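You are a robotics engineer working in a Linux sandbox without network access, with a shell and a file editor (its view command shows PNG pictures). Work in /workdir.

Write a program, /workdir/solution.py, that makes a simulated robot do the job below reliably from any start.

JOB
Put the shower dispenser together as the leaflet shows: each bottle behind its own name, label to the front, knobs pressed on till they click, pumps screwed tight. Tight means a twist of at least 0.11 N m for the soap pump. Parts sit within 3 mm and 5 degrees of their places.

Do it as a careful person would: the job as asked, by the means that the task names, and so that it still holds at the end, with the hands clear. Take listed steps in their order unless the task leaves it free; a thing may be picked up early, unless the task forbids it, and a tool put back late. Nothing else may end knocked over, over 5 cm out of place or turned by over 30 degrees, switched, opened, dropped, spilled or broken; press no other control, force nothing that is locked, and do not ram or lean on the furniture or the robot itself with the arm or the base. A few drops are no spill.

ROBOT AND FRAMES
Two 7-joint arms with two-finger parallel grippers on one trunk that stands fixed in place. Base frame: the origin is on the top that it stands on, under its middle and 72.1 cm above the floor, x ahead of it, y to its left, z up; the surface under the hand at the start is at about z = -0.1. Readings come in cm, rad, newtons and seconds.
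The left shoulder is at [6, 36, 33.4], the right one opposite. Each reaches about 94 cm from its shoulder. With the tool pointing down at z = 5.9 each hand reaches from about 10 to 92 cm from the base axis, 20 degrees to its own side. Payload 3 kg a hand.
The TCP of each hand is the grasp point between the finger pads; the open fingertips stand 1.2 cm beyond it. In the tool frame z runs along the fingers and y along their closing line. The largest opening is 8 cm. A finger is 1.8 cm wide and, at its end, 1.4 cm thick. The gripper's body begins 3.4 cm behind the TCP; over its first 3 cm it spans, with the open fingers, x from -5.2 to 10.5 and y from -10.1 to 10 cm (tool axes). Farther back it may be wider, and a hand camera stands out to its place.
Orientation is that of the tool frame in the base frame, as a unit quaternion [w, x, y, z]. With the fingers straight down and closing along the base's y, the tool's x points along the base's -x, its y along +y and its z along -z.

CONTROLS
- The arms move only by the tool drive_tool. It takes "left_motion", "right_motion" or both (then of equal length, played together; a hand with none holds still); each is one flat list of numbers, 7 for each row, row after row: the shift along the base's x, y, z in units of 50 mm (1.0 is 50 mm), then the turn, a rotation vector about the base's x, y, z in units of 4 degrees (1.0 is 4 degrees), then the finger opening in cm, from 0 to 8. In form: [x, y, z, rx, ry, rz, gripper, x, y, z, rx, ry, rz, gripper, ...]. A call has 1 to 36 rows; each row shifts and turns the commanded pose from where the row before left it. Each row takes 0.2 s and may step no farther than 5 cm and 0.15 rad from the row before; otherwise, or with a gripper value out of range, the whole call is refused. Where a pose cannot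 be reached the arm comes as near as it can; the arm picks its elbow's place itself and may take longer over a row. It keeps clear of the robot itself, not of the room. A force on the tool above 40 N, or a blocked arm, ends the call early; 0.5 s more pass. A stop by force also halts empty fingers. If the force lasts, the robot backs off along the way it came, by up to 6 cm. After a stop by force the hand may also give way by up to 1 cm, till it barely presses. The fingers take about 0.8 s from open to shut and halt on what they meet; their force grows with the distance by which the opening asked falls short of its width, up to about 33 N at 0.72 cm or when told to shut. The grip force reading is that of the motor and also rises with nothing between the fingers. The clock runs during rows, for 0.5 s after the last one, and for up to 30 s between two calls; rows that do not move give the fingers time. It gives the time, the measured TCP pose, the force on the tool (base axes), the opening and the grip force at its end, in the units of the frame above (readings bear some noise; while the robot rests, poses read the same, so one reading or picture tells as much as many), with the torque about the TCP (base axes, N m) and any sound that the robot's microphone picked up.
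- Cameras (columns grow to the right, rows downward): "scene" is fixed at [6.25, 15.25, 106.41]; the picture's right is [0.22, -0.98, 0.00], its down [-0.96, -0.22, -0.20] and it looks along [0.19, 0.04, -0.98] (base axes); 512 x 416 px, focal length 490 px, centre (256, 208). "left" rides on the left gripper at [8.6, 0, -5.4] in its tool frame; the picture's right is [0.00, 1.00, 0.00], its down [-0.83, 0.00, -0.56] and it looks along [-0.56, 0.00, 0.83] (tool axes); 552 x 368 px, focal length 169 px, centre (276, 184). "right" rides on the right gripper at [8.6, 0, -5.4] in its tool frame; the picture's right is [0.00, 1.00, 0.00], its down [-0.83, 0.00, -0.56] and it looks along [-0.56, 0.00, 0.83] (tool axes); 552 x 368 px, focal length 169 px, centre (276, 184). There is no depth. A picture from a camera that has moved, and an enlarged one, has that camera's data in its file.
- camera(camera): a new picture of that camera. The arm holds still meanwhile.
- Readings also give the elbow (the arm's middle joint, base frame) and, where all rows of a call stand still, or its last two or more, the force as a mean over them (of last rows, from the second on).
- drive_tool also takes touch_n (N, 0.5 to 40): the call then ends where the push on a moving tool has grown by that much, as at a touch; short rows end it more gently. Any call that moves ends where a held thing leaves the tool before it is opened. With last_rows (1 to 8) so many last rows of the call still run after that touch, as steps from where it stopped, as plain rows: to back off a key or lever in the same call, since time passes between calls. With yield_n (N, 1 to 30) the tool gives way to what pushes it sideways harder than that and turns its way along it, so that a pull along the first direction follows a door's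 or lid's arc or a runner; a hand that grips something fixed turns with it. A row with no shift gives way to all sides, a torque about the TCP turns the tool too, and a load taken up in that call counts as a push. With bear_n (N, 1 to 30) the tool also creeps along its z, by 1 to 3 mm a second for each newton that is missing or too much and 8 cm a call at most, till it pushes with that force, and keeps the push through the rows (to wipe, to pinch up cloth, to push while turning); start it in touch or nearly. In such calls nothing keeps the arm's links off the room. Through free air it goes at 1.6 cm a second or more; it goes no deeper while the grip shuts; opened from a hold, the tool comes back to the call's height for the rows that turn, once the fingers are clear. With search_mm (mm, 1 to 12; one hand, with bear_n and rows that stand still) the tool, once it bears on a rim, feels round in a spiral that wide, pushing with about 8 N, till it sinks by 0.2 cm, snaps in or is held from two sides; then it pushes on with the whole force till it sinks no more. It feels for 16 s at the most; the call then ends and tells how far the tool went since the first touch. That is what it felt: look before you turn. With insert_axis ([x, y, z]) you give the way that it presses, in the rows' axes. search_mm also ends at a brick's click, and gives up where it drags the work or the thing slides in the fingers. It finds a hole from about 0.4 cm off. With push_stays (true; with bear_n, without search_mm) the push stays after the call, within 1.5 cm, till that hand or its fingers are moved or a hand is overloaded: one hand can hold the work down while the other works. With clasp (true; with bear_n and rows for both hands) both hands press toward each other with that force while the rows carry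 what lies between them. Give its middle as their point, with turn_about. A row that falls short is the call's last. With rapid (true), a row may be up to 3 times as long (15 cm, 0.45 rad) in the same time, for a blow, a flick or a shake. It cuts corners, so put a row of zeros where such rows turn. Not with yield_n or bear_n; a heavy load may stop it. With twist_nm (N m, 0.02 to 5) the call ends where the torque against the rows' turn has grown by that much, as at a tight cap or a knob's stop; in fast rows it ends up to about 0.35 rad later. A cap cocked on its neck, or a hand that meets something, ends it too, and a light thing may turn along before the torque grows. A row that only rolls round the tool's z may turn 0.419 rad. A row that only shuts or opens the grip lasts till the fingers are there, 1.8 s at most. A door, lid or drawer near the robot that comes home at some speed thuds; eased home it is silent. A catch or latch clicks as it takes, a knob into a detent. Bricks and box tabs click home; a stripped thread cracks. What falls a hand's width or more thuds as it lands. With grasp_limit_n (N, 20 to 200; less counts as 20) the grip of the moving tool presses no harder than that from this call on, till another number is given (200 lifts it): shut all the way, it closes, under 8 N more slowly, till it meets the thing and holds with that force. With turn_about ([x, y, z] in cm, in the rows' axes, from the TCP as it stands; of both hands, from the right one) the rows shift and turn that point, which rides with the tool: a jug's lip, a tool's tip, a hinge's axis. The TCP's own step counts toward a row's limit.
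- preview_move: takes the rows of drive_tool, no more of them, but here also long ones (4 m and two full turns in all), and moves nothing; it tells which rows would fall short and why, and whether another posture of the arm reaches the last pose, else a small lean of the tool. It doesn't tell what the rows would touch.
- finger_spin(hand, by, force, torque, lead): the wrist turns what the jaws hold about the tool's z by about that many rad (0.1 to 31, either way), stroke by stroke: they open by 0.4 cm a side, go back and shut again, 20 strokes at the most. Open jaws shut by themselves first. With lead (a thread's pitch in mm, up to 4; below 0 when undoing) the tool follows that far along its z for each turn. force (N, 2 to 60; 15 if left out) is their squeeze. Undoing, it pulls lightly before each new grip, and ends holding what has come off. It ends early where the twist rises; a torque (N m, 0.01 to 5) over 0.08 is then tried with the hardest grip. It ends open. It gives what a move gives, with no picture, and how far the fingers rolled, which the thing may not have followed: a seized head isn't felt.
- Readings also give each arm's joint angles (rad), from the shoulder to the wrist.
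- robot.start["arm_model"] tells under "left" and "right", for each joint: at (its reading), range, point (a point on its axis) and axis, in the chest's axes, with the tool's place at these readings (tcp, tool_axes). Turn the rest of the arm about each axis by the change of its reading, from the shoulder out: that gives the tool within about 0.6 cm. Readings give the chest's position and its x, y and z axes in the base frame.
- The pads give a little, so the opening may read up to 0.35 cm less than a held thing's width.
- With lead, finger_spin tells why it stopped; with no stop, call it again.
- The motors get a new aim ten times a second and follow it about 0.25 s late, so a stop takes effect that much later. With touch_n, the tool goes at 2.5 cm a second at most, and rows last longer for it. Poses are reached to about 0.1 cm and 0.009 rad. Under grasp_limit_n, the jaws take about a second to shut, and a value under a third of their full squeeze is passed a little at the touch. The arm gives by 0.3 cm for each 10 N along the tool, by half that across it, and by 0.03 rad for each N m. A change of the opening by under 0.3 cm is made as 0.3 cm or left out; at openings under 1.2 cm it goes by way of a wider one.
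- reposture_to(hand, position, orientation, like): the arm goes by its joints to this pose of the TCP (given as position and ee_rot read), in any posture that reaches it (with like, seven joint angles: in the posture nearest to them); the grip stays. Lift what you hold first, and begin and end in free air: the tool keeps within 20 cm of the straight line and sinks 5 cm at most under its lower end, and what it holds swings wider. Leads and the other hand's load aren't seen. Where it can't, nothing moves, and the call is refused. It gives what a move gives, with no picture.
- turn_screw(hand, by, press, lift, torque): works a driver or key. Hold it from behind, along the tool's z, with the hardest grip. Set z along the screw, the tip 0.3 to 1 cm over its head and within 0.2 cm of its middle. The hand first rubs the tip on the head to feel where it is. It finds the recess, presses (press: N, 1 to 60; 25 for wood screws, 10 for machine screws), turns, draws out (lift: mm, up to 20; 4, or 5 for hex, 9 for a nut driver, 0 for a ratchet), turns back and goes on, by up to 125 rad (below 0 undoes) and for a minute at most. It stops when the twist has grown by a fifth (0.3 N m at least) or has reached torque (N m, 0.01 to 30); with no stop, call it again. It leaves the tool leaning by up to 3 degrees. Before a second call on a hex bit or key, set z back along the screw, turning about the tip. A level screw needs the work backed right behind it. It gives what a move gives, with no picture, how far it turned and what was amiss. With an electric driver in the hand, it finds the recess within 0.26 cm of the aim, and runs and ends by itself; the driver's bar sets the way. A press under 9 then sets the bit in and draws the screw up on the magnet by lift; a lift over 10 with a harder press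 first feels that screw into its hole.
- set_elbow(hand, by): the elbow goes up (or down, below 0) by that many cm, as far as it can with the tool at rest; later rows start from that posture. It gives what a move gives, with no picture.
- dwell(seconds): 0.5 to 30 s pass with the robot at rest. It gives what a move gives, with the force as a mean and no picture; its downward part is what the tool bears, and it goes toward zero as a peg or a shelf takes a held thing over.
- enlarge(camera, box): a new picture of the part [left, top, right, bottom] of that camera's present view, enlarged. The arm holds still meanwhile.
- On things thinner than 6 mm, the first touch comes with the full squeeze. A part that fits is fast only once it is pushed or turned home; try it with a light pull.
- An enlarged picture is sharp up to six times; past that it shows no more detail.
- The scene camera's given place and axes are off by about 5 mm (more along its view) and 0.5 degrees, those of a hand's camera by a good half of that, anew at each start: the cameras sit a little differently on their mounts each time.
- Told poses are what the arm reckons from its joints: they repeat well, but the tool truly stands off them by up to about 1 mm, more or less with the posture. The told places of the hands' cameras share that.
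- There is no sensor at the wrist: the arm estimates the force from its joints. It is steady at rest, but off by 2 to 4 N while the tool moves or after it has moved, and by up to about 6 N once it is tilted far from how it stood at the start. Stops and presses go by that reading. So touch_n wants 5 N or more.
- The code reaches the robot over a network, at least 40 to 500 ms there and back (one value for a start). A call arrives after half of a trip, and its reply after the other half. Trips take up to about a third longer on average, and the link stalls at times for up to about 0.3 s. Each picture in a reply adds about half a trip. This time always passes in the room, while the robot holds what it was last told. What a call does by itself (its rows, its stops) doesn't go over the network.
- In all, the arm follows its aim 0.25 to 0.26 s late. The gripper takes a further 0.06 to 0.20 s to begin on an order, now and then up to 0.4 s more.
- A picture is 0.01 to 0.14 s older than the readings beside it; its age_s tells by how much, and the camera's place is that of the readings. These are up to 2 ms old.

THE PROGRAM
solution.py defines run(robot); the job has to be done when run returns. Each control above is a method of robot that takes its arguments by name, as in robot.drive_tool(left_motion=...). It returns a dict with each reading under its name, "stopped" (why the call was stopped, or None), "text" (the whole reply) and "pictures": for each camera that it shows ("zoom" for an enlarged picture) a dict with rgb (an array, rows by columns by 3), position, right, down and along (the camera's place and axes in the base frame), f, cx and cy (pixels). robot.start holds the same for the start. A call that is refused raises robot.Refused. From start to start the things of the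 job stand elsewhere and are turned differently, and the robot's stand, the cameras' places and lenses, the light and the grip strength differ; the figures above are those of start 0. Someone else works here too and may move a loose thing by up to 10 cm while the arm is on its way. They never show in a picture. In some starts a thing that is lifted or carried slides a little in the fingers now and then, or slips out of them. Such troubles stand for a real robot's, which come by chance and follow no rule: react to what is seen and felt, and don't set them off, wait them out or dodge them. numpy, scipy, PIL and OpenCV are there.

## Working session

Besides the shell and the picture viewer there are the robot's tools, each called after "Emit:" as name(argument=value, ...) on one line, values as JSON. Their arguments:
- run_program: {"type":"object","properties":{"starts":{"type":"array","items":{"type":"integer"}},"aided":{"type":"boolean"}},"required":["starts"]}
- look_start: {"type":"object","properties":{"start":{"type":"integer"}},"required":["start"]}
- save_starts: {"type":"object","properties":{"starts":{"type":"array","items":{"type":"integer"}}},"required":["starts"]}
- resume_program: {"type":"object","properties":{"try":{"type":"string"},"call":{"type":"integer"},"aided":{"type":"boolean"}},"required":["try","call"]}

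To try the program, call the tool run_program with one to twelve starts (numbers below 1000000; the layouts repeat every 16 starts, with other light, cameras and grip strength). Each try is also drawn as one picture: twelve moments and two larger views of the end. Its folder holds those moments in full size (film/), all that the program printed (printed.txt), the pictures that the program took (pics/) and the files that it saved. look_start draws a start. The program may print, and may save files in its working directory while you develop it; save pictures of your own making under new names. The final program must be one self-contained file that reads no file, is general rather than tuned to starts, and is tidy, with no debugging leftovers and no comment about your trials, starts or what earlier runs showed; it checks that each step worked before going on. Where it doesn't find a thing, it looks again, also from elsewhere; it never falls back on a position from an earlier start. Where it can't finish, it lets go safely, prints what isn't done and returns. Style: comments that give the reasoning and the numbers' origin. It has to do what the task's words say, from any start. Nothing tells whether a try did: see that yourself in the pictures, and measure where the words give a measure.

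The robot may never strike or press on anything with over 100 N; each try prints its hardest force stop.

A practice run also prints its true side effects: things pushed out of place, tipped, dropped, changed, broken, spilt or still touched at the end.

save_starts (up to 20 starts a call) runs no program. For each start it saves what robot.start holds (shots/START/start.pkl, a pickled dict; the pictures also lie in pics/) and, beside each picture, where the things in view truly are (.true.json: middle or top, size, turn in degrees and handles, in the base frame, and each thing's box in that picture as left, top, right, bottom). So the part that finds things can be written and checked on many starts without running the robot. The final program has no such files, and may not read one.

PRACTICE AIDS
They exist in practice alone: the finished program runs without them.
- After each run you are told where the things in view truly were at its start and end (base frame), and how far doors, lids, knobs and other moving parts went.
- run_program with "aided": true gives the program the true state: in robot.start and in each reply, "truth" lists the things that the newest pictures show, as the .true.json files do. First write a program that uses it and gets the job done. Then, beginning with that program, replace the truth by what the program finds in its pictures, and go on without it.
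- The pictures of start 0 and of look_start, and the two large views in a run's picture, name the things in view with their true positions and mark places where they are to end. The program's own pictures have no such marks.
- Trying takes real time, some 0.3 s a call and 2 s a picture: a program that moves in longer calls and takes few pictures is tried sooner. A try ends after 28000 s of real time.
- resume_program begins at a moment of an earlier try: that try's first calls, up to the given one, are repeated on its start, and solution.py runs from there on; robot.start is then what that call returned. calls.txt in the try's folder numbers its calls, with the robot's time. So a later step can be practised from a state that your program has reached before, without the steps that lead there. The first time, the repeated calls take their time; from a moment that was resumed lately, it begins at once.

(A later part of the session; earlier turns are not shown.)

```bash
cd /workdir && cat src/70_eyes.py src/45_room.py
```

```text
# ---------------------------------------------------------------------------
# Looking
# ---------------------------------------------------------------------------

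MOUNT_SPREAD = [0.4] * 3 + [0.006] * 3      # how far a hand camera sits off its given place (cm, rad)
POSTURE_SPREAD = [0.03] * 3 + [0.0007] * 3  # how far the told pose errs from one posture to the next


class Eyes:
    """Takes pictures, calibrates the hand cameras, and finds and measures things."""

    def __init__(self, body):
        self.body, self.room, self.robot = body, body.room, body.robot
        self.mount_error = {camera: np.zeros(6) for camera in (*HANDS, "scene")}

    def view(self, picture, camera):
        body = self.body
        view = View(picture, camera, self.mount_error[camera], body.opening(camera) if camera in HANDS else None)
        view.colours = Colours(view.rgb)
        # A hand camera sees its own hand from so near that balls are no use for that.
        balls = [body.arms[hand].balls(body.joints(hand)) if hand == camera else body.balls(hand) for hand in HANDS]
        view.robot = robot_pixels(view, body.fixed, (np.vstack([centres[0] for centres, _ in balls]),
                                                     np.hstack([radii for _, radii in balls])))
        return view

    def wide(self, camera):
        self.body.settle()
        return self.view(self.robot.camera(camera=camera)["pictures"][camera], camera)

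    def close(self, hand, points, spare=1.0):
        """An enlarged picture from the hand's camera that takes in these points, and spare cm round them."""
        self.body.settle()
        start = self.robot.start["pictures"][hand]
        size = np.array(start["rgb"].shape[1::-1])
        seen = apply(inverse(self.body.tool(hand) @ MOUNT @ nudge(self.mount_error[hand])), points)
        depth = np.maximum(seen[:, 2:], 2)
        low, high = (np.clip(end((seen[:, :2] + side * spare) / depth * start["f"], 0) + size / 2, 0, size)
                     for end, side in ((np.min, -1), (np.max, 1)))
        extent = np.ceil(size * np.clip(np.max((high - low) / size), 1 / 6, 1))     # sharp up to six times
        corner = np.clip(np.round((low + high - extent) / 2), 0, size - extent)
        reply = self.robot.enlarge(camera=hand, box=[int(v) for v in (*corner, *(corner + extent))])
        return self.view(reply["pictures"]["zoom"], hand)

    def stand_over(self, hand, spot, heights, yaws, pitches=(0.0, 0.3), behind=(0.0, 0.35), suits=lambda eye: True):
        """Bring the hand's camera over a spot, or a share of its height behind it, to a place that suits.

        False if it can't."""
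        poses = []
        for height, yaw, back in itertools.product(heights, yaws, behind):
            eye = apply(shift(*spot[:2], self.room.level + height) @ spin(z=yaw), (-back * height, 0, 0))
            if suits(eye):
                poses += [frame(eye) @ pointing_down(yaw, pitch) @ frame(-MOUNT[:3, 3]) for pitch in pitches]
        body = self.body
        poses, blocks = np.reshape(poses, (-1, 4, 4)), body.surroundings()
        poses = poses[body.travel_slack(poses, body.travel_balls(hand), blocks) > 0]
        costs, joints = body.follow(hand, poses[:, None], blocks)
        for k in np.argsort(costs)[:3]:
            if np.isfinite(costs[k]):
                try:
                    body.travel(hand, joints[k, 0])
                    return True
                except NoWay:
                    continue
        return False

    # -- calibration ------------------------------------------------------------

    def find_fingers(self, hand, views):
        """A first calibration: shift the camera until the fingers' edges lie on those that all views share."""
        view = views[0]
        slopes = [np.dstack([cv2.Sobel(v.smooth(0.8), -1, *order) for order in ((1, 0), (0, 1))]) for v in views]
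        shared = np.mean([np.tanh(2 * np.linalg.norm(slope, axis=2)) for slope in slopes], 0)
        dark = np.mean([v.colours["dark"] for v in views], 0)
        edges, pads = [], []
        for shape, pose in view.fingers():
            to_camera = inverse(view.told) @ pose
            edges.append(apply(to_camera, shape.points[shape.edges_from(inverse(to_camera)[:3, 3])[::3]]))
            pad = shape.solids[0]
            pads.append(apply(to_camera, pad.mean(0) + 0.7 * (pad - pad.mean(0))))
        trials = np.array(list(itertools.product(np.arange(-1.2, 1.21, 0.1), repeat=3)))
        score = sum(sample(image, view.pixels(np.vstack(points) - trials[:, None])).mean(1)
                    for image, points in ((shared, edges), (0.5 * dark, pads)))
        self.mount_error[hand][:3] = trials[score.argmax()]

    def finger_views(self, hand):
        pad = apply(shift(y=self.body.opening(hand) / 2), FINGER.solids[0])
        return [self.close(hand, apply(self.body.tool(hand), pad * (1, side, 1)), 1.2) for side in (1, -1)]

    def calibrate(self, finger_views, thing, views):
        """Fit both cameras' mounts, and the table's height, to the fingers and to one thing seen from all round."""
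        def camera(view, x, posture=0):
            first = 6 * HANDS.index(view.camera)
            return inverse(view.told @ nudge(x[first:first + 6] + posture))

        sightings = [Sighting(view, shape, lambda x, v=view, p=pose: camera(v, x) @ p, weight=0.3)
                     for view in finger_views for shape, pose in view.fingers()]
        sightings += [Sighting(view, thing.shape, screens=self.room.placed([thing]),
                               locate=lambda x, v=view, k=18 + 6 * k: camera(v, x, x[k:k + 6]) @ thing.pose @ nudge(x[12:18]))
                      for k, view in enumerate(views)]
        spread = 2 * MOUNT_SPREAD + [2, 2, 1, 0.001, 0.001, 0.2] + len(views) * POSTURE_SPREAD
        x = np.zeros(len(spread))
        x[:12] = np.hstack([self.mount_error[hand] for hand in HANDS])
        x = fit(sightings[:-len(views)], spread[:12] + [0] * (len(x) - 12), (0.25, 0.1), x)
        x = fit(sightings[-len(views):], [0] * 12 + spread[12:18] + [0] * (len(x) - 18), (1.6, 0.8, 0.4), x)
        x = fit(sightings, spread, (0.2, 0, 0), x)
        for k, hand in enumerate(HANDS):
            self.mount_error[hand][:] = x[6 * k:6 * k + 6]
        support = [sighting.support(x) for sighting in sightings[-len(views):]]
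        thing.pose = thing.pose @ nudge(x[12:18])
        return min(support)

    # -- finding and measuring ----------------------------------------------------

    def judge(self, thing, pose, views, hidden):
        """Mean likeness over the views that show that place; one glimpse of it counts for little."""
        scores, shares = np.array([likeness(view, thing, pose, mask) for view, mask in zip(views, hidden)]).T
        return float(scores @ shares ** 2 / (np.sum(shares ** 2) + 0.15))

    def hidden(self, view, thing):
        return view.robot | covered(view, self.room.placed([thing, *thing.bearers]))

    def misleading(self, view, thing):
        """The pixels that show walls or floor, or the dark fittings that hold the robot."""
        half = self.room.width / 2 - 1.5
        top = Shape([box(2 - TABLE_DEEP, -1.5, -half, half, -1, 0)], 99)
        dark = [(CLAMP, np.eye(4))] + [(PLATE, pose) for shape, pose in self.body.fixed if shape is FOOT]
        return covered(view, dark * (thing.colour == "dark")) | ~covered(view, [(top, self.room.table)])

    def search(self, thing, views, rests=None):
        """The best (score, pose) for the thing in these pictures, leaving out what known things explain."""
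        hidden = [self.hidden(view, thing) | self.misleading(view, thing) for view in views]
        headings = heading(self.room.table) + rad(np.arange(-130, -49, 4)) if thing.shape is LEAFLET else None
        found = []
        for rest in rests or thing.rests[:1]:
            for view, mask in zip(views, hidden):
                for _, pose in distinct(thing, search_view(view, thing, rest, self.room.level, mask, headings), 4):
                    found.append((self.judge(thing, pose, views, hidden), pose))
        # Most likely it is still where it was. That counts most for the dish, which looks the same a rib further on.
        trials = [(1.0, pose, (1.5, 0.7, 0)) for _, pose in distinct(thing, found, 5)]
        trials += [(1.12 if thing.shape is DISH else 1.03, thing.pose, (0.6, 0.2, 0))] * (thing.pose is not None)
        best = (0.0, None)
        for favour, pose, reaches in trials:
            pose, support = self.measure(thing, pose, views, reaches=reaches)
            score = favour * self.judge(thing, pose, views, hidden) * (0.6 + 0.5 * support)
            best = max(best, (score, pose), key=lambda entry: entry[0])
        return best

    def search_freely(self, thing, views, guess):
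        """(score, pose) of a thing near the guess that may lie any way, also on or against others."""
        alike = [(other.shape, other.pose) for other in self.room.things if other is not thing and other.pose is not None
                 and (other.colour in (thing.colour, "print") or (other.shape is BOTTLE and thing.colour == "pale"))]
        hidden = [view.robot | self.misleading(view, thing) | covered(view, alike)
                  | (covered(view, self.room.placed([thing])) & (view.colours[thing.colour] < 0.4)) for view in views]
        found = search_space(views, hidden, thing, apply(guess, thing.shape.middle), self.room.level, self.room.blocks([thing]))
        trials = [guess] + [pose for _, pose in distinct(thing, found, 8)]
        # Colour alone hardly tells top from bottom.
        trials += [pose @ thing.shape.turned_over for pose in trials[:3]]
        best = (0.0, None)
        for pose in trials:
            if thing.shape is not BAR or tilt(pose) < np.pi / 2:
                pose, support = self.measure_freely(thing, pose, views)
                score = support * np.sqrt(max(self.judge(thing, pose, views, hidden), 0))
                print('      trial', P(pose), round(support, 2), round(score, 2)) #DEV
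                best = max(best, (score, pose), key=lambda entry: entry[0])
        return best

    def measure_freely(self, thing, pose, views):
        spread = (1, 1, 1, 0.3, 0.3, 0.3 if thing.period else 0)
        reaches = np.array([1.2, 0.6, 0.3, 0.1, 0]) * min(1, thing.shape.radius / 4)
        return self.measure(thing, pose, views, spread, reaches, pose @ frame(thing.shape.middle), slack=0.03)

    def measure(self, thing, pose, views, spread=(2, 2, 0.02, 0, 0, 0.3), reaches=(0.8, 0.3, 0), axes=None, riders=(),
                slack=0.0):
        """Refine a pose on the pictures' edges: (pose, share of edges found).

        spread is in the frame axes. riders are things that sit on this one and move with it.
        slack is how far each picture's camera may be off to the side."""
        axes = frame(pose[:3, 3]) if axes is None else axes

        def locate(k, place):
            return lambda x: shift(*x[6 + 2 * k:8 + 2 * k]) @ inverse(views[k].pose) @ axes @ nudge(x[:6]) @ inverse(axes) @ place

        sightings = [Sighting(view, member.shape, locate(k, place), self.room.placed([member]),
                              0.05 if view.camera == "scene" else 1.0)
                     for member, place in [(thing, pose), *((rider, rider.pose) for rider in riders)]
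                     for k, view in enumerate(views)]
        x = fit(sightings, [*spread, *[slack] * 2 * len(views)], reaches)
        support = [sighting.support(x) for sighting in sightings]
        counts = [len(sighting.points) * sighting.weight + 1e-6 for sighting in sightings]
        return axes @ nudge(x[:6]) @ inverse(axes) @ pose, float(np.average(support, weights=counts))


# ---------------------------------------------------------------------------
# What is in the way
# ---------------------------------------------------------------------------

# Balls (link, x, y, z, radius) that cover an arm of this make, from its shoulder, all joints at zero.
ARM_BALLS = np.array([
    (0, 0, -7.5, 0, 6), (0, 0, -2, 0, 6.5), (1, 0, 2, 0, 6.5), (1, 0, 7.5, 0, 6), (1, 0, 3, 7, 6.5),
    (1, 0, 0, 13, 6.2), (1, 0, 0, 18, 6), (2, 0, 0, 22, 6), (2, 3, 2, 27, 6), (2, 8.2, 6, 31.6, 5.6),
    (2, 8.2, 2, 31.6, 5.8), (3, 8.2, -2, 31.6, 5.8), (3, 8.2, -6, 31.6, 5.6), (3, 2, -1, 37, 6),
    (3, 0, 0, 42, 6), (4, 0, 0, 48, 6), (4, 0, 4.5, 52, 5), (4, 0, 8, 57, 3.6), (4, 0, 9, 62, 3.6),
    (4, 0, 8, 70, 5.4), (4, 0, 3, 70, 5.4), (5, 0, -1, 70, 5.4), (5, -8.8, 0, 65.5, 5.2),
    (5, -8.8, 0, 71, 4.9), (6, -8.8, 0, 75.8, 4.6)])
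# The same for the hand (x, y, z, radius in the tool frame): the body's underside, its bulk, the plug on
# its back, the camera with its strut, and the wrist's rim with its side grip and cable.
HAND_BALLS = np.array(
    [(x, y, -4.7, 1.3) for x in (-1, 1) for y in np.linspace(-8.9, 8.9, 11)]
    + [(0, y, z, 2.4) for y in np.linspace(-7.9, 7.9, 7) for z in (-6.5, -8.9)]
    + [(-4.1, y, z, 1.2) for y in (-0.8, 0.8) for z in (-5.3, -6.4, -7.5)]
    + [(9.3, y, -6.3, 1.7) for y in (-0.5, 0.5)] + [(6.6, 0, -7.7, 1.3), (4, 0, -9, 1.4)]
    + [(3 * np.cos(a), 3 * np.sin(a), -12.2, 1.6) for a in rad(np.arange(0, 360, 36))]
    + [(x, -6.8, -12.7, 2.1) for x in (-1.7, 1.7)] + [(0, 8.5, -11.5, 2)])
HAND_HULL = np.array([(0, y, -7, 4.5) for y in (-6.5, 0, 6.5)] + [(8, 0, -6.5, 3.5), (0, -5, -12, 4.5)]
                     + [(0, y, -1.5, 3.5) for y in (-3, 3)])
FINGER_BALLS = np.array([(x, y, z, 0.45) for x in (-0.62, 0.62) for y in (0.45, 0.95) for z in (0.75, 0)]
                        + [(x, y, z, 0.7) for x in (-0.45, 0.45) for y, z in ((1.3, -1), (1.9, -1.9), (2.1, -2.9))])
# The robot's own fixed parts: the arms' feet and first links, and the scene camera's foot and boom.
FOOT = Shape([rounded(11.4, 9.5, 7, [(0, 0), (0, 5)]) - (4.1, 0, 0),
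              rounded(10, 7.2, 7, [(0, 0), (0, 14)]) - (3.3, 0, 0), lathe([(6.2, 0), (6.2, 37)])], 9)
PLATE = Shape([box(-17, 9.5, -10.5, 10.5, -0.5, 0)], 30)
STAND = Shape([lathe([(6, 0), (6, 6)]), box(-12, 5, -3.5, 3.5, 0, 12.5)], 9)
CLAMP = Shape([lathe([(8, 0), (8, 14)])], 9)
BOOM = Shape([lathe([(2.6, 0), (2.6, 100)])], 50)
BOOM_POSE = shift(-0.8, 0, 8) @ spin(y=rad(-12))


class Blocks:
    """Shapes as round-cornered blocks, for measuring distances."""

    def __init__(self, placed):
        rows = []
        for shape, pose in placed:
            for solid in shape.solids:
                middle, half = (solid.max(0) + solid.min(0)) / 2, np.ptp(solid, axis=0) / 2
                radius = (half[:2].sum() - np.abs(solid - middle)[:, :2].sum(1).max()) / (2 - np.sqrt(2))
                rows.append((inverse(pose @ frame(middle)), half, min(radius, *half[:2]), apply(pose, solid)))
        self.rows = [(back, half, radius, spots.min(0), spots.max(0)) for back, half, radius, spots in rows]

    def gap(self, centres, radii, far=6.0):
        """For each posture (first axis) the least gap between its balls and the blocks, up to far."""
        gaps = np.full(centres.shape[:2], far)
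        reach = np.broadcast_to(radii, gaps.shape)
        x, y, z = np.ascontiguousarray(centres.transpose(2, 0, 1))
        wide = reach + far
        for back, half, radius, low, high in self.rows:
            near = (z - wide < high[2]) & (y - wide < high[1]) & (y + wide > low[1]) \
                & (x - wide < high[0]) & (x + wide > low[0])
            if near.any():
                out = np.abs(apply(back, centres[near])) - half + (radius, radius, 0)
                side = np.hypot(*np.maximum(out[:, :2], 0).T) + np.minimum(out[:, :2].max(1), 0) - radius
                distance = np.hypot(np.maximum(side, 0), np.maximum(out[:, 2], 0)) \
                    + np.minimum(np.maximum(side, out[:, 2]), 0)
                gaps[near] = np.minimum(gaps[near], distance - reach[near])
        return gaps.min(1)


def carried(poses, balls):
    """Centres and radii of balls that ride on each of the poses."""
    return balls[:, :3] @ poses[:, :3, :3].transpose(0, 2, 1) + poses[:, None, :3, 3], balls[:, 3]


def finger_balls(opening):
    one = FINGER_BALLS + (0, opening / 2, 0, 0)
    return np.vstack([one, one * (1, -1, 1, 1)])


def ball_gap(one, other):
    distances = np.linalg.norm(one[0][:, :, None] - other[0][:, None], axis=3)
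    return (distances - one[1][:, None] - other[1]).min((1, 2))


class Room:
    """The table, the walls at three of its edges, and the things on it."""

    def __init__(self, things):
        self.things = things
        self.level = 0.0            # the top's height
        self.cruise = 28.0          # travel stays above this: anything might stand lower down, unseen or moved
        self.table, self.width = None, None
        self.bar_rest = None        # where the bar first lay: its wooden rest stays there

    def wall_gap(self, centres, radii):
        local = apply(inverse(self.table), centres)
        return (np.minimum(-local[..., 0], self.width / 2 - np.abs(local[..., 1])) - radii).min(-1)

    def spots(self, step, inset):
        """A grid of points on the table's top."""
        deep, across = np.arange(inset - TABLE_DEEP, -inset, step), np.arange(inset, self.width - inset, step)
        return apply(self.table, list(itertools.product(deep, across - self.width / 2, [self.level])))

    def placed(self, but=()):
        names = [thing.name for thing in but]
        return [(thing.shape, thing.pose) for thing in self.things if thing.pose is not None and thing.name not in names]

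    def share_in_sight(self, eye, points, thing):
        """The share of these points, on or near a thing, that the other things leave in sight from there."""
        hidden = np.zeros(len(points), bool)
        for shape, pose in self.placed([thing, *thing.bearers]):
            hidden |= shape.hides(apply(inverse(pose), eye), apply(inverse(pose), points))
        return 1 - hidden.mean()

    def blocks(self, but=(), extra=()):
        # The leaflet leans back; an upright block round it would claim the air above it.
        return Blocks([(LEAFLET_BERTH, pose @ LEAFLET_LEAN) if shape is LEAFLET else (shape, pose)
                       for shape, pose in [*self.placed(but), *extra]])
```

```bash
cd /workdir && for d in runs/034_* runs/035_*; do echo "$d: $(grep -m1 'take drip' $d/log.txt | cut -c1-80)"; awk '/take drip/{f=1} /checkpoint 1 /{f=0} f&&/lowered/' $d/log.txt | head -4 | cut -c1-100; done
```

```text
runs/034_start20: take drip dish right 5.13 [0.00 -1.85 1.80 yaw -0.0 tilt 180.0] [ 0.01  0.3  -0.
   lowered [-0.04 0.00 -0.09 yaw -0.2 tilt 0.1] [-0.8  0.7  0.5] False
   lowered [0.03 -0.00 -0.10 yaw -0.2 tilt 0.1] [-0.7  0.4  0. ] True
runs/034_start25: take drip dish left 2.19 [3.50 1.85 1.80 yaw -0.0 tilt 171.4] [ 1.25  1.15  0.  
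   lowered [-0.00 0.02 -0.01 yaw 0.1 tilt 0.1] [ 0.2 -0.8 -0.4] False
   lowered [-0.09 -0.05 0.20 yaw 0.1 tilt 0.5] [-1.   0.3  1.6] True
runs/035_start18: take drip dish left 1.67 [3.50 1.85 1.80 yaw -0.0 tilt 180.0] [ 1.3   1.16  0.  
   lowered [0.00 -0.02 -0.03 yaw -0.1 tilt 0.1] [0.7 0.4 0.6] False
   lowered [0.03 0.05 0.42 yaw -0.1 tilt 0.1] [ 1.4 -0.1 -0.5] True
   lowered [0.03 0.02 0.47 yaw -0.1 tilt 0.5] [ 3.7 -0.8  2.1] True
   lowered [0.02 -0.08 0.34 yaw 0.0 tilt 0.2] [-2.1 -0.2  1.1] True
runs/035_start23: take drip dish right 6.78 [-3.50 -1.85 1.80 yaw -0.0 tilt 171.4] [-1.17  0.34  0
   lowered [-0.01 -0.02 0.03 yaw -0.1 tilt 0.2] [0.  0.3 0.7] False
   lowered [0.08 0.06 0.33 yaw -0.1 tilt 0.5] [-0.2  0.5  0.3] True
   lowered [0.03 -0.04 0.47 yaw -0.1 tilt 0.1] [-0.3 -0.4  1.3] True
   lowered [-0.01 -0.04 0.39 yaw -0.1 tilt 0.4] [-3.5 -1.1  1.1] True
runs/035_start24: take drip dish left 2.2 [0.00 -1.85 1.80 yaw -0.0 tilt 180.0] [ 1.16  1.29  0.29
   lowered [-0.03 -0.06 0.08 yaw -0.3 tilt 0.0] [-0.4  1.1 -0.7] False
   lowered [0.10 -0.04 0.08 yaw -0.0 tilt 0.1] [ 0.  -0.4  0.9] True
runs/035_start28: take drip dish left 3.15 [-7.00 -1.85 1.80 yaw 180.0 tilt 180.0] [ 1.15  1.18  0
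runs/035_start29: take drip dish right 3.45 [0.00 -1.85 1.80 yaw 180.0 tilt 180.0] [-1.09  0.32  0
   lowered [0.03 0.01 -0.03 yaw -0.0 tilt 0.2] [ 0.5 -2.5  1.8] True
   lowered [0.03 0.03 -0.04 yaw 0.2 tilt 0.3] [-0.5  0.9 -0.3] False
   lowered [-0.02 0.01 0.25 yaw 0.1 tilt 0.2] [ 1.4 -1.6  0.4] True
runs/035_start31: take drip dish left 4.04 [0.00 -1.85 1.80 yaw 180.0 tilt 171.4] [ 1.27  1.15  0.
   lowered [-0.05 0.07 -0.03 yaw 0.3 tilt 0.2] [ 0.  -1.1 -2.1] False
   lowered [0.01 0.01 0.27 yaw -0.0 tilt 0.1] [-2.4  1.1 -0.9] True
   lowered [-0.02 -0.03 0.27 yaw 0.1 tilt 0.1] [ 1.2  1.5 -2.2] True
   lowered [0.09 -0.09 0.27 yaw -0.1 tilt 0.2] [-0.2  0.4 -0.4] True
runs/035_start36: take drip dish right 5.1 [-3.50 -1.85 1.80 yaw 180.0 tilt 180.0] [-1.05  0.33  0
   lowered [-0.00 0.03 -0.06 yaw 0.3 tilt 0.2] [-1.3  0.   1.9] False
   lowered [0.04 0.01 0.10 yaw 0.1 tilt 0.4] [-0.2 -0.8  0.7] True
runs/035_start37: take drip dish right 3.54 [0.00 1.85 1.80 yaw -0.0 tilt 145.6] [-1.03  0.28 -0.0
   lowered [0.05 0.03 0.17 yaw 0.1 tilt 0.4] [-0.5 -0.1  4.1] True
   lowered [-0.06 0.06 -0.01 yaw 0.1 tilt 0.2] [ 0.  -1.7  2.3] False
   lowered [0.04 -0.02 0.17 yaw 0.1 tilt 0.5] [ 0.  -1.7  1.7] True
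runs/035_start38: take drip dish left 2.24 [0.00 -1.85 1.80 yaw 180.0 tilt 171.4] [ 1.09  1.26  0.
   lowered [0.06 -0.03 -0.01 yaw -0.1 tilt 0.2] [-0.5 -0.8  0.2] False
   lowered [0.10 -0.02 -0.07 yaw -0.1 tilt 0.4] [0.4 1.6 2.2] True
runs/035_start39: take drip dish right 4.74 [-3.50 -1.85 1.80 yaw 180.0 tilt 171.4] [-1.15  0.36 -
   lowered [-0.01 0.03 -0.05 yaw -0.1 tilt 0.1] [-0.4 -2.3  0.5] True
   lowered [0.01 -0.00 0.04 yaw 0.2 tilt 0.2] [-0.2 -1.1 -0.4] False
   lowered [-0.03 -0.02 0.06 yaw -0.3 tilt 0.3] [0.9 1.3 0.8] True
runs/035_start41: take drip dish left 2.19 [3.50 1.85 1.80 yaw -0.0 tilt 171.4] [ 1.25  1.14  0.  
   lowered [-0.01 -0.00 0.07 yaw -0.3 tilt 0.4] [-1.7  0.1  2.4] False
   lowered [-0.07 -0.02 0.15 yaw -0.2 tilt 0.8] [-0.9 -0.6  2.5] True
runs/035_start42: take drip dish right 7.24 [-7.00 -1.85 1.80 yaw -0.0 tilt 180.0] [-0.39  0.31 -0
   lowered [-0.06 0.03 -0.02 yaw -0.4 tilt 0.1] [-1.8 -0.2  1. ] False
   lowered [-0.05 0.02 0.10 yaw 0.1 tilt 0.4] [-0.5  1.2  0.5] True
```

```bash
cd /workdir && grep -h "left the tool" runs/03*/trace.txt | cut -c1-420 | head -40
```

```text
121 226.4 drive_tool {'right_motion': ([-0.09, -0.65, 13.24, 1.85, -2.19, -1.03], 6, 0.0)} -> [19.11, 9.46, 19.46] F [0.7, 2.1, -1.8] M [-0.3, 0.28, -0.19] w 0.0 24.3 stopped in row 3 (right hand): the held thing left the tool; the commanded pose is now the measured one
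143 223.5 drive_tool {'right_motion': ([0.48, -0.17, 13.06, 2.61, 1.95, -1.08], 6, 0.0)} -> [20.14, 10.91, 27.01] F [-0.5, 1.4, 0.4] M [-0.15, 0.09, -0.14] w 0.0 32.4 heard: thud | stopped in row 6 (right hand): the held thing left the tool; the commanded pose is now the measured one
220 464.1 drive_tool {'right_motion': ([-0.06, -8.69, 17.02, 10.46, -16.09, 11.64], 8, 0.0)} -> [14.03, 6.43, 30.04] F [1.7, -0.4, 1.8] M [0.06, 0.09, -0.1] w 0.0 20.7 heard: thud | stopped in row 8 (right hand): the held thing left the tool; the commanded pose is now the measured one
429 735.4 drive_tool {'left_motion': ([2.74, -9.54, 18.56, -18.05, 15.73, -14.64], 9, 0.0)} -> [38.99, 3.08, 13.64] F [2.4, 1.6, 1.9] M [-0.29, 0.21, -0.1] w 0.0 23.9 stopped in row 6 (left hand): the held thing left the tool; the commanded pose is now the measured one
59 121.9 drive_tool {'left_motion': ([7.83, 1.89, 17.29, -0.19, -0.02, -5.25], 8, 0.0)} -> [33.87, -37.85, 10.33] F [0.5, 1.5, 0.0] M [-0.07, 0.04, -0.19] w 0.0 27.4 stopped in row 4 (left hand): the held thing left the tool; the commanded pose is now the measured one
100 203.5 drive_tool {'left_motion': ([-3.97, -3.03, 1.52, 0.0, 0.0, 0.0], 7, 0.0)} -> [17.44, -17.09, 7.86] F [0.8, 0.9, 0.5] M [-0.1, 0.04, -0.09] w 0.0 27.6 stopped in row 7 (left hand): the held thing left the tool; the commanded pose is now the measured one
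100 180.7 drive_tool {'right_motion': ([0.01, -0.06, 14.15, -0.13, 0.1, -0.23], 6, 0.0), 'touch_n': 12.0} -> [30.96, 10.33, 18.22] F [-2.8, 0.9, -0.7] M [-0.04, -0.35, 0.14] w 0.0 21.3 stopped in row 2 (right hand): the held thing left the tool; the commanded pose is now the measured one
172 307.0 drive_tool {'right_motion': ([0.08, 0.03, 18.22, 0.17, 0.2, -0.22], 8, 0.0), 'touch_n': 12.0} -> [19.54, 11.15, 23.86] F [-2.0, 1.4, -1.5] M [-0.05, -0.37, -0.08] w 0.0 23.5 heard: thud | stopped in row 5 (right hand): the held thing left the tool; the commanded pose is now the measured one
142 302.1 drive_tool {'right_motion': ([3.84, -2.76, 15.89, 5.37, 2.7, -9.92], 7, 0.0), 'touch_n': 12.0} -> [19.41, 10.74, 23.09] F [1.0, 0.6, -0.2] M [-0.18, 0.1, 0.11] w 0.0 16.3 heard: thud | stopped in row 5 (right hand): the held thing left the tool; the commanded pose is now the measured one
120 246.9 drive_tool {'right_motion': ([0.05, 0.02, -1.15, 0.09, -0.07, 0.17], 4, 0.0)} -> [47.16, -52.62, 12.93] F [0.5, -1.1, 2.6] M [0.04, 0.02, -0.01] w 0.0 26.1 stopped in row 4 (right hand): the held thing left the tool; the commanded pose is now the measured one
196 405.5 drive_tool {'right_motion': ([0.0, 0.0, 3.06, 0.0, 0.0, 0.0], 2, 0.0), 'touch_n': 12.0} -> [-3.7, 19.67, 13.4] F [0.8, -0.3, -1.7] M [0.05, -0.05, 0.03] w 0.0 26.4 stopped in row 2 (right hand): the held thing left the tool; the commanded pose is now the measured one
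240 380.6 drive_tool {'left_motion': ([0.0, 0.0, -3.78, 0.0, 0.0, 0.0], 13, 0.0), 'touch_n': 7.0} -> [43.03, -19.64, 11.0] F [0.4, -0.1, 1.5] M [0.15, -0.05, 0.08] w 2.22 35.4 stopped in row 12 (left hand): the held thing left the tool; the commanded pose is now the measured one
132 223.9 drive_tool {'left_motion': ([0.0, 0.0, -3.02, 0.0, 0.0, 0.0], 11, 0.0), 'touch_n': 7.0} -> [28.97, -20.67, 3.57] F [0.1, -1.0, -2.2] M [0.12, -0.28, 0.27] w 0.0 19.9 stopped in row 10 (left hand): the held thing left the tool; the commanded pose is now the measured one
124 220.7 drive_tool {'right_motion': ([0.0, 0.0, 3.19, 0.0, 0.0, 0.0], 2, 0.0), 'touch_n': 12.0} -> [19.23, 9.76, 13.61] F [0.0, 0.9, 0.6] M [-0.12, 0.1, -0.17] w 0.0 31.1 stopped in row 2 (right hand): the held thing left the tool; the commanded pose is now the measured one
161 276.4 drive_tool {'right_motion': ([-0.09, -0.03, 18.1, 0.07, 0.15, 0.25], 8, 0.0)} -> [19.11, 9.89, 21.17] F [-0.5, 0.1, 0.1] M [-0.18, 0.06, -0.01] w 0.0 27.8 stopped in row 4 (right hand): the held thing left the tool; the commanded pose is now the measured one
260 475.4 drive_tool {'right_motion': ([0.01, 0.02, -9.67, -0.02, 0.09, 0.11], 5, 0.0), 'touch_n': 12.0} -> [45.57, -75.52, 13.81] F [-3.1, -3.7, -0.3] M [0.0, -0.26, -0.08] w 1.94 0.0 stopped in row 5 (right hand): the held thing left the tool; the commanded pose is now the measured one
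329 609.8 reposture_to {'hand': 'right', 'position': [38.4, -14.2, 33.64], 'like': [0.59, -0.5, 0.0, 2.56, -0.0, 1.06, 0.18]} -> [52.25, -45.85, 29.42] F [-0.6, 0.0, 0.2] M [0.03, -0.08, 0.15] w 0.0 31.2 heard: thud | hardest press of base, trunk or arm so far: 94 N | stopped (right hand): the held thing left the tool; the commanded pose is now the measured one
```

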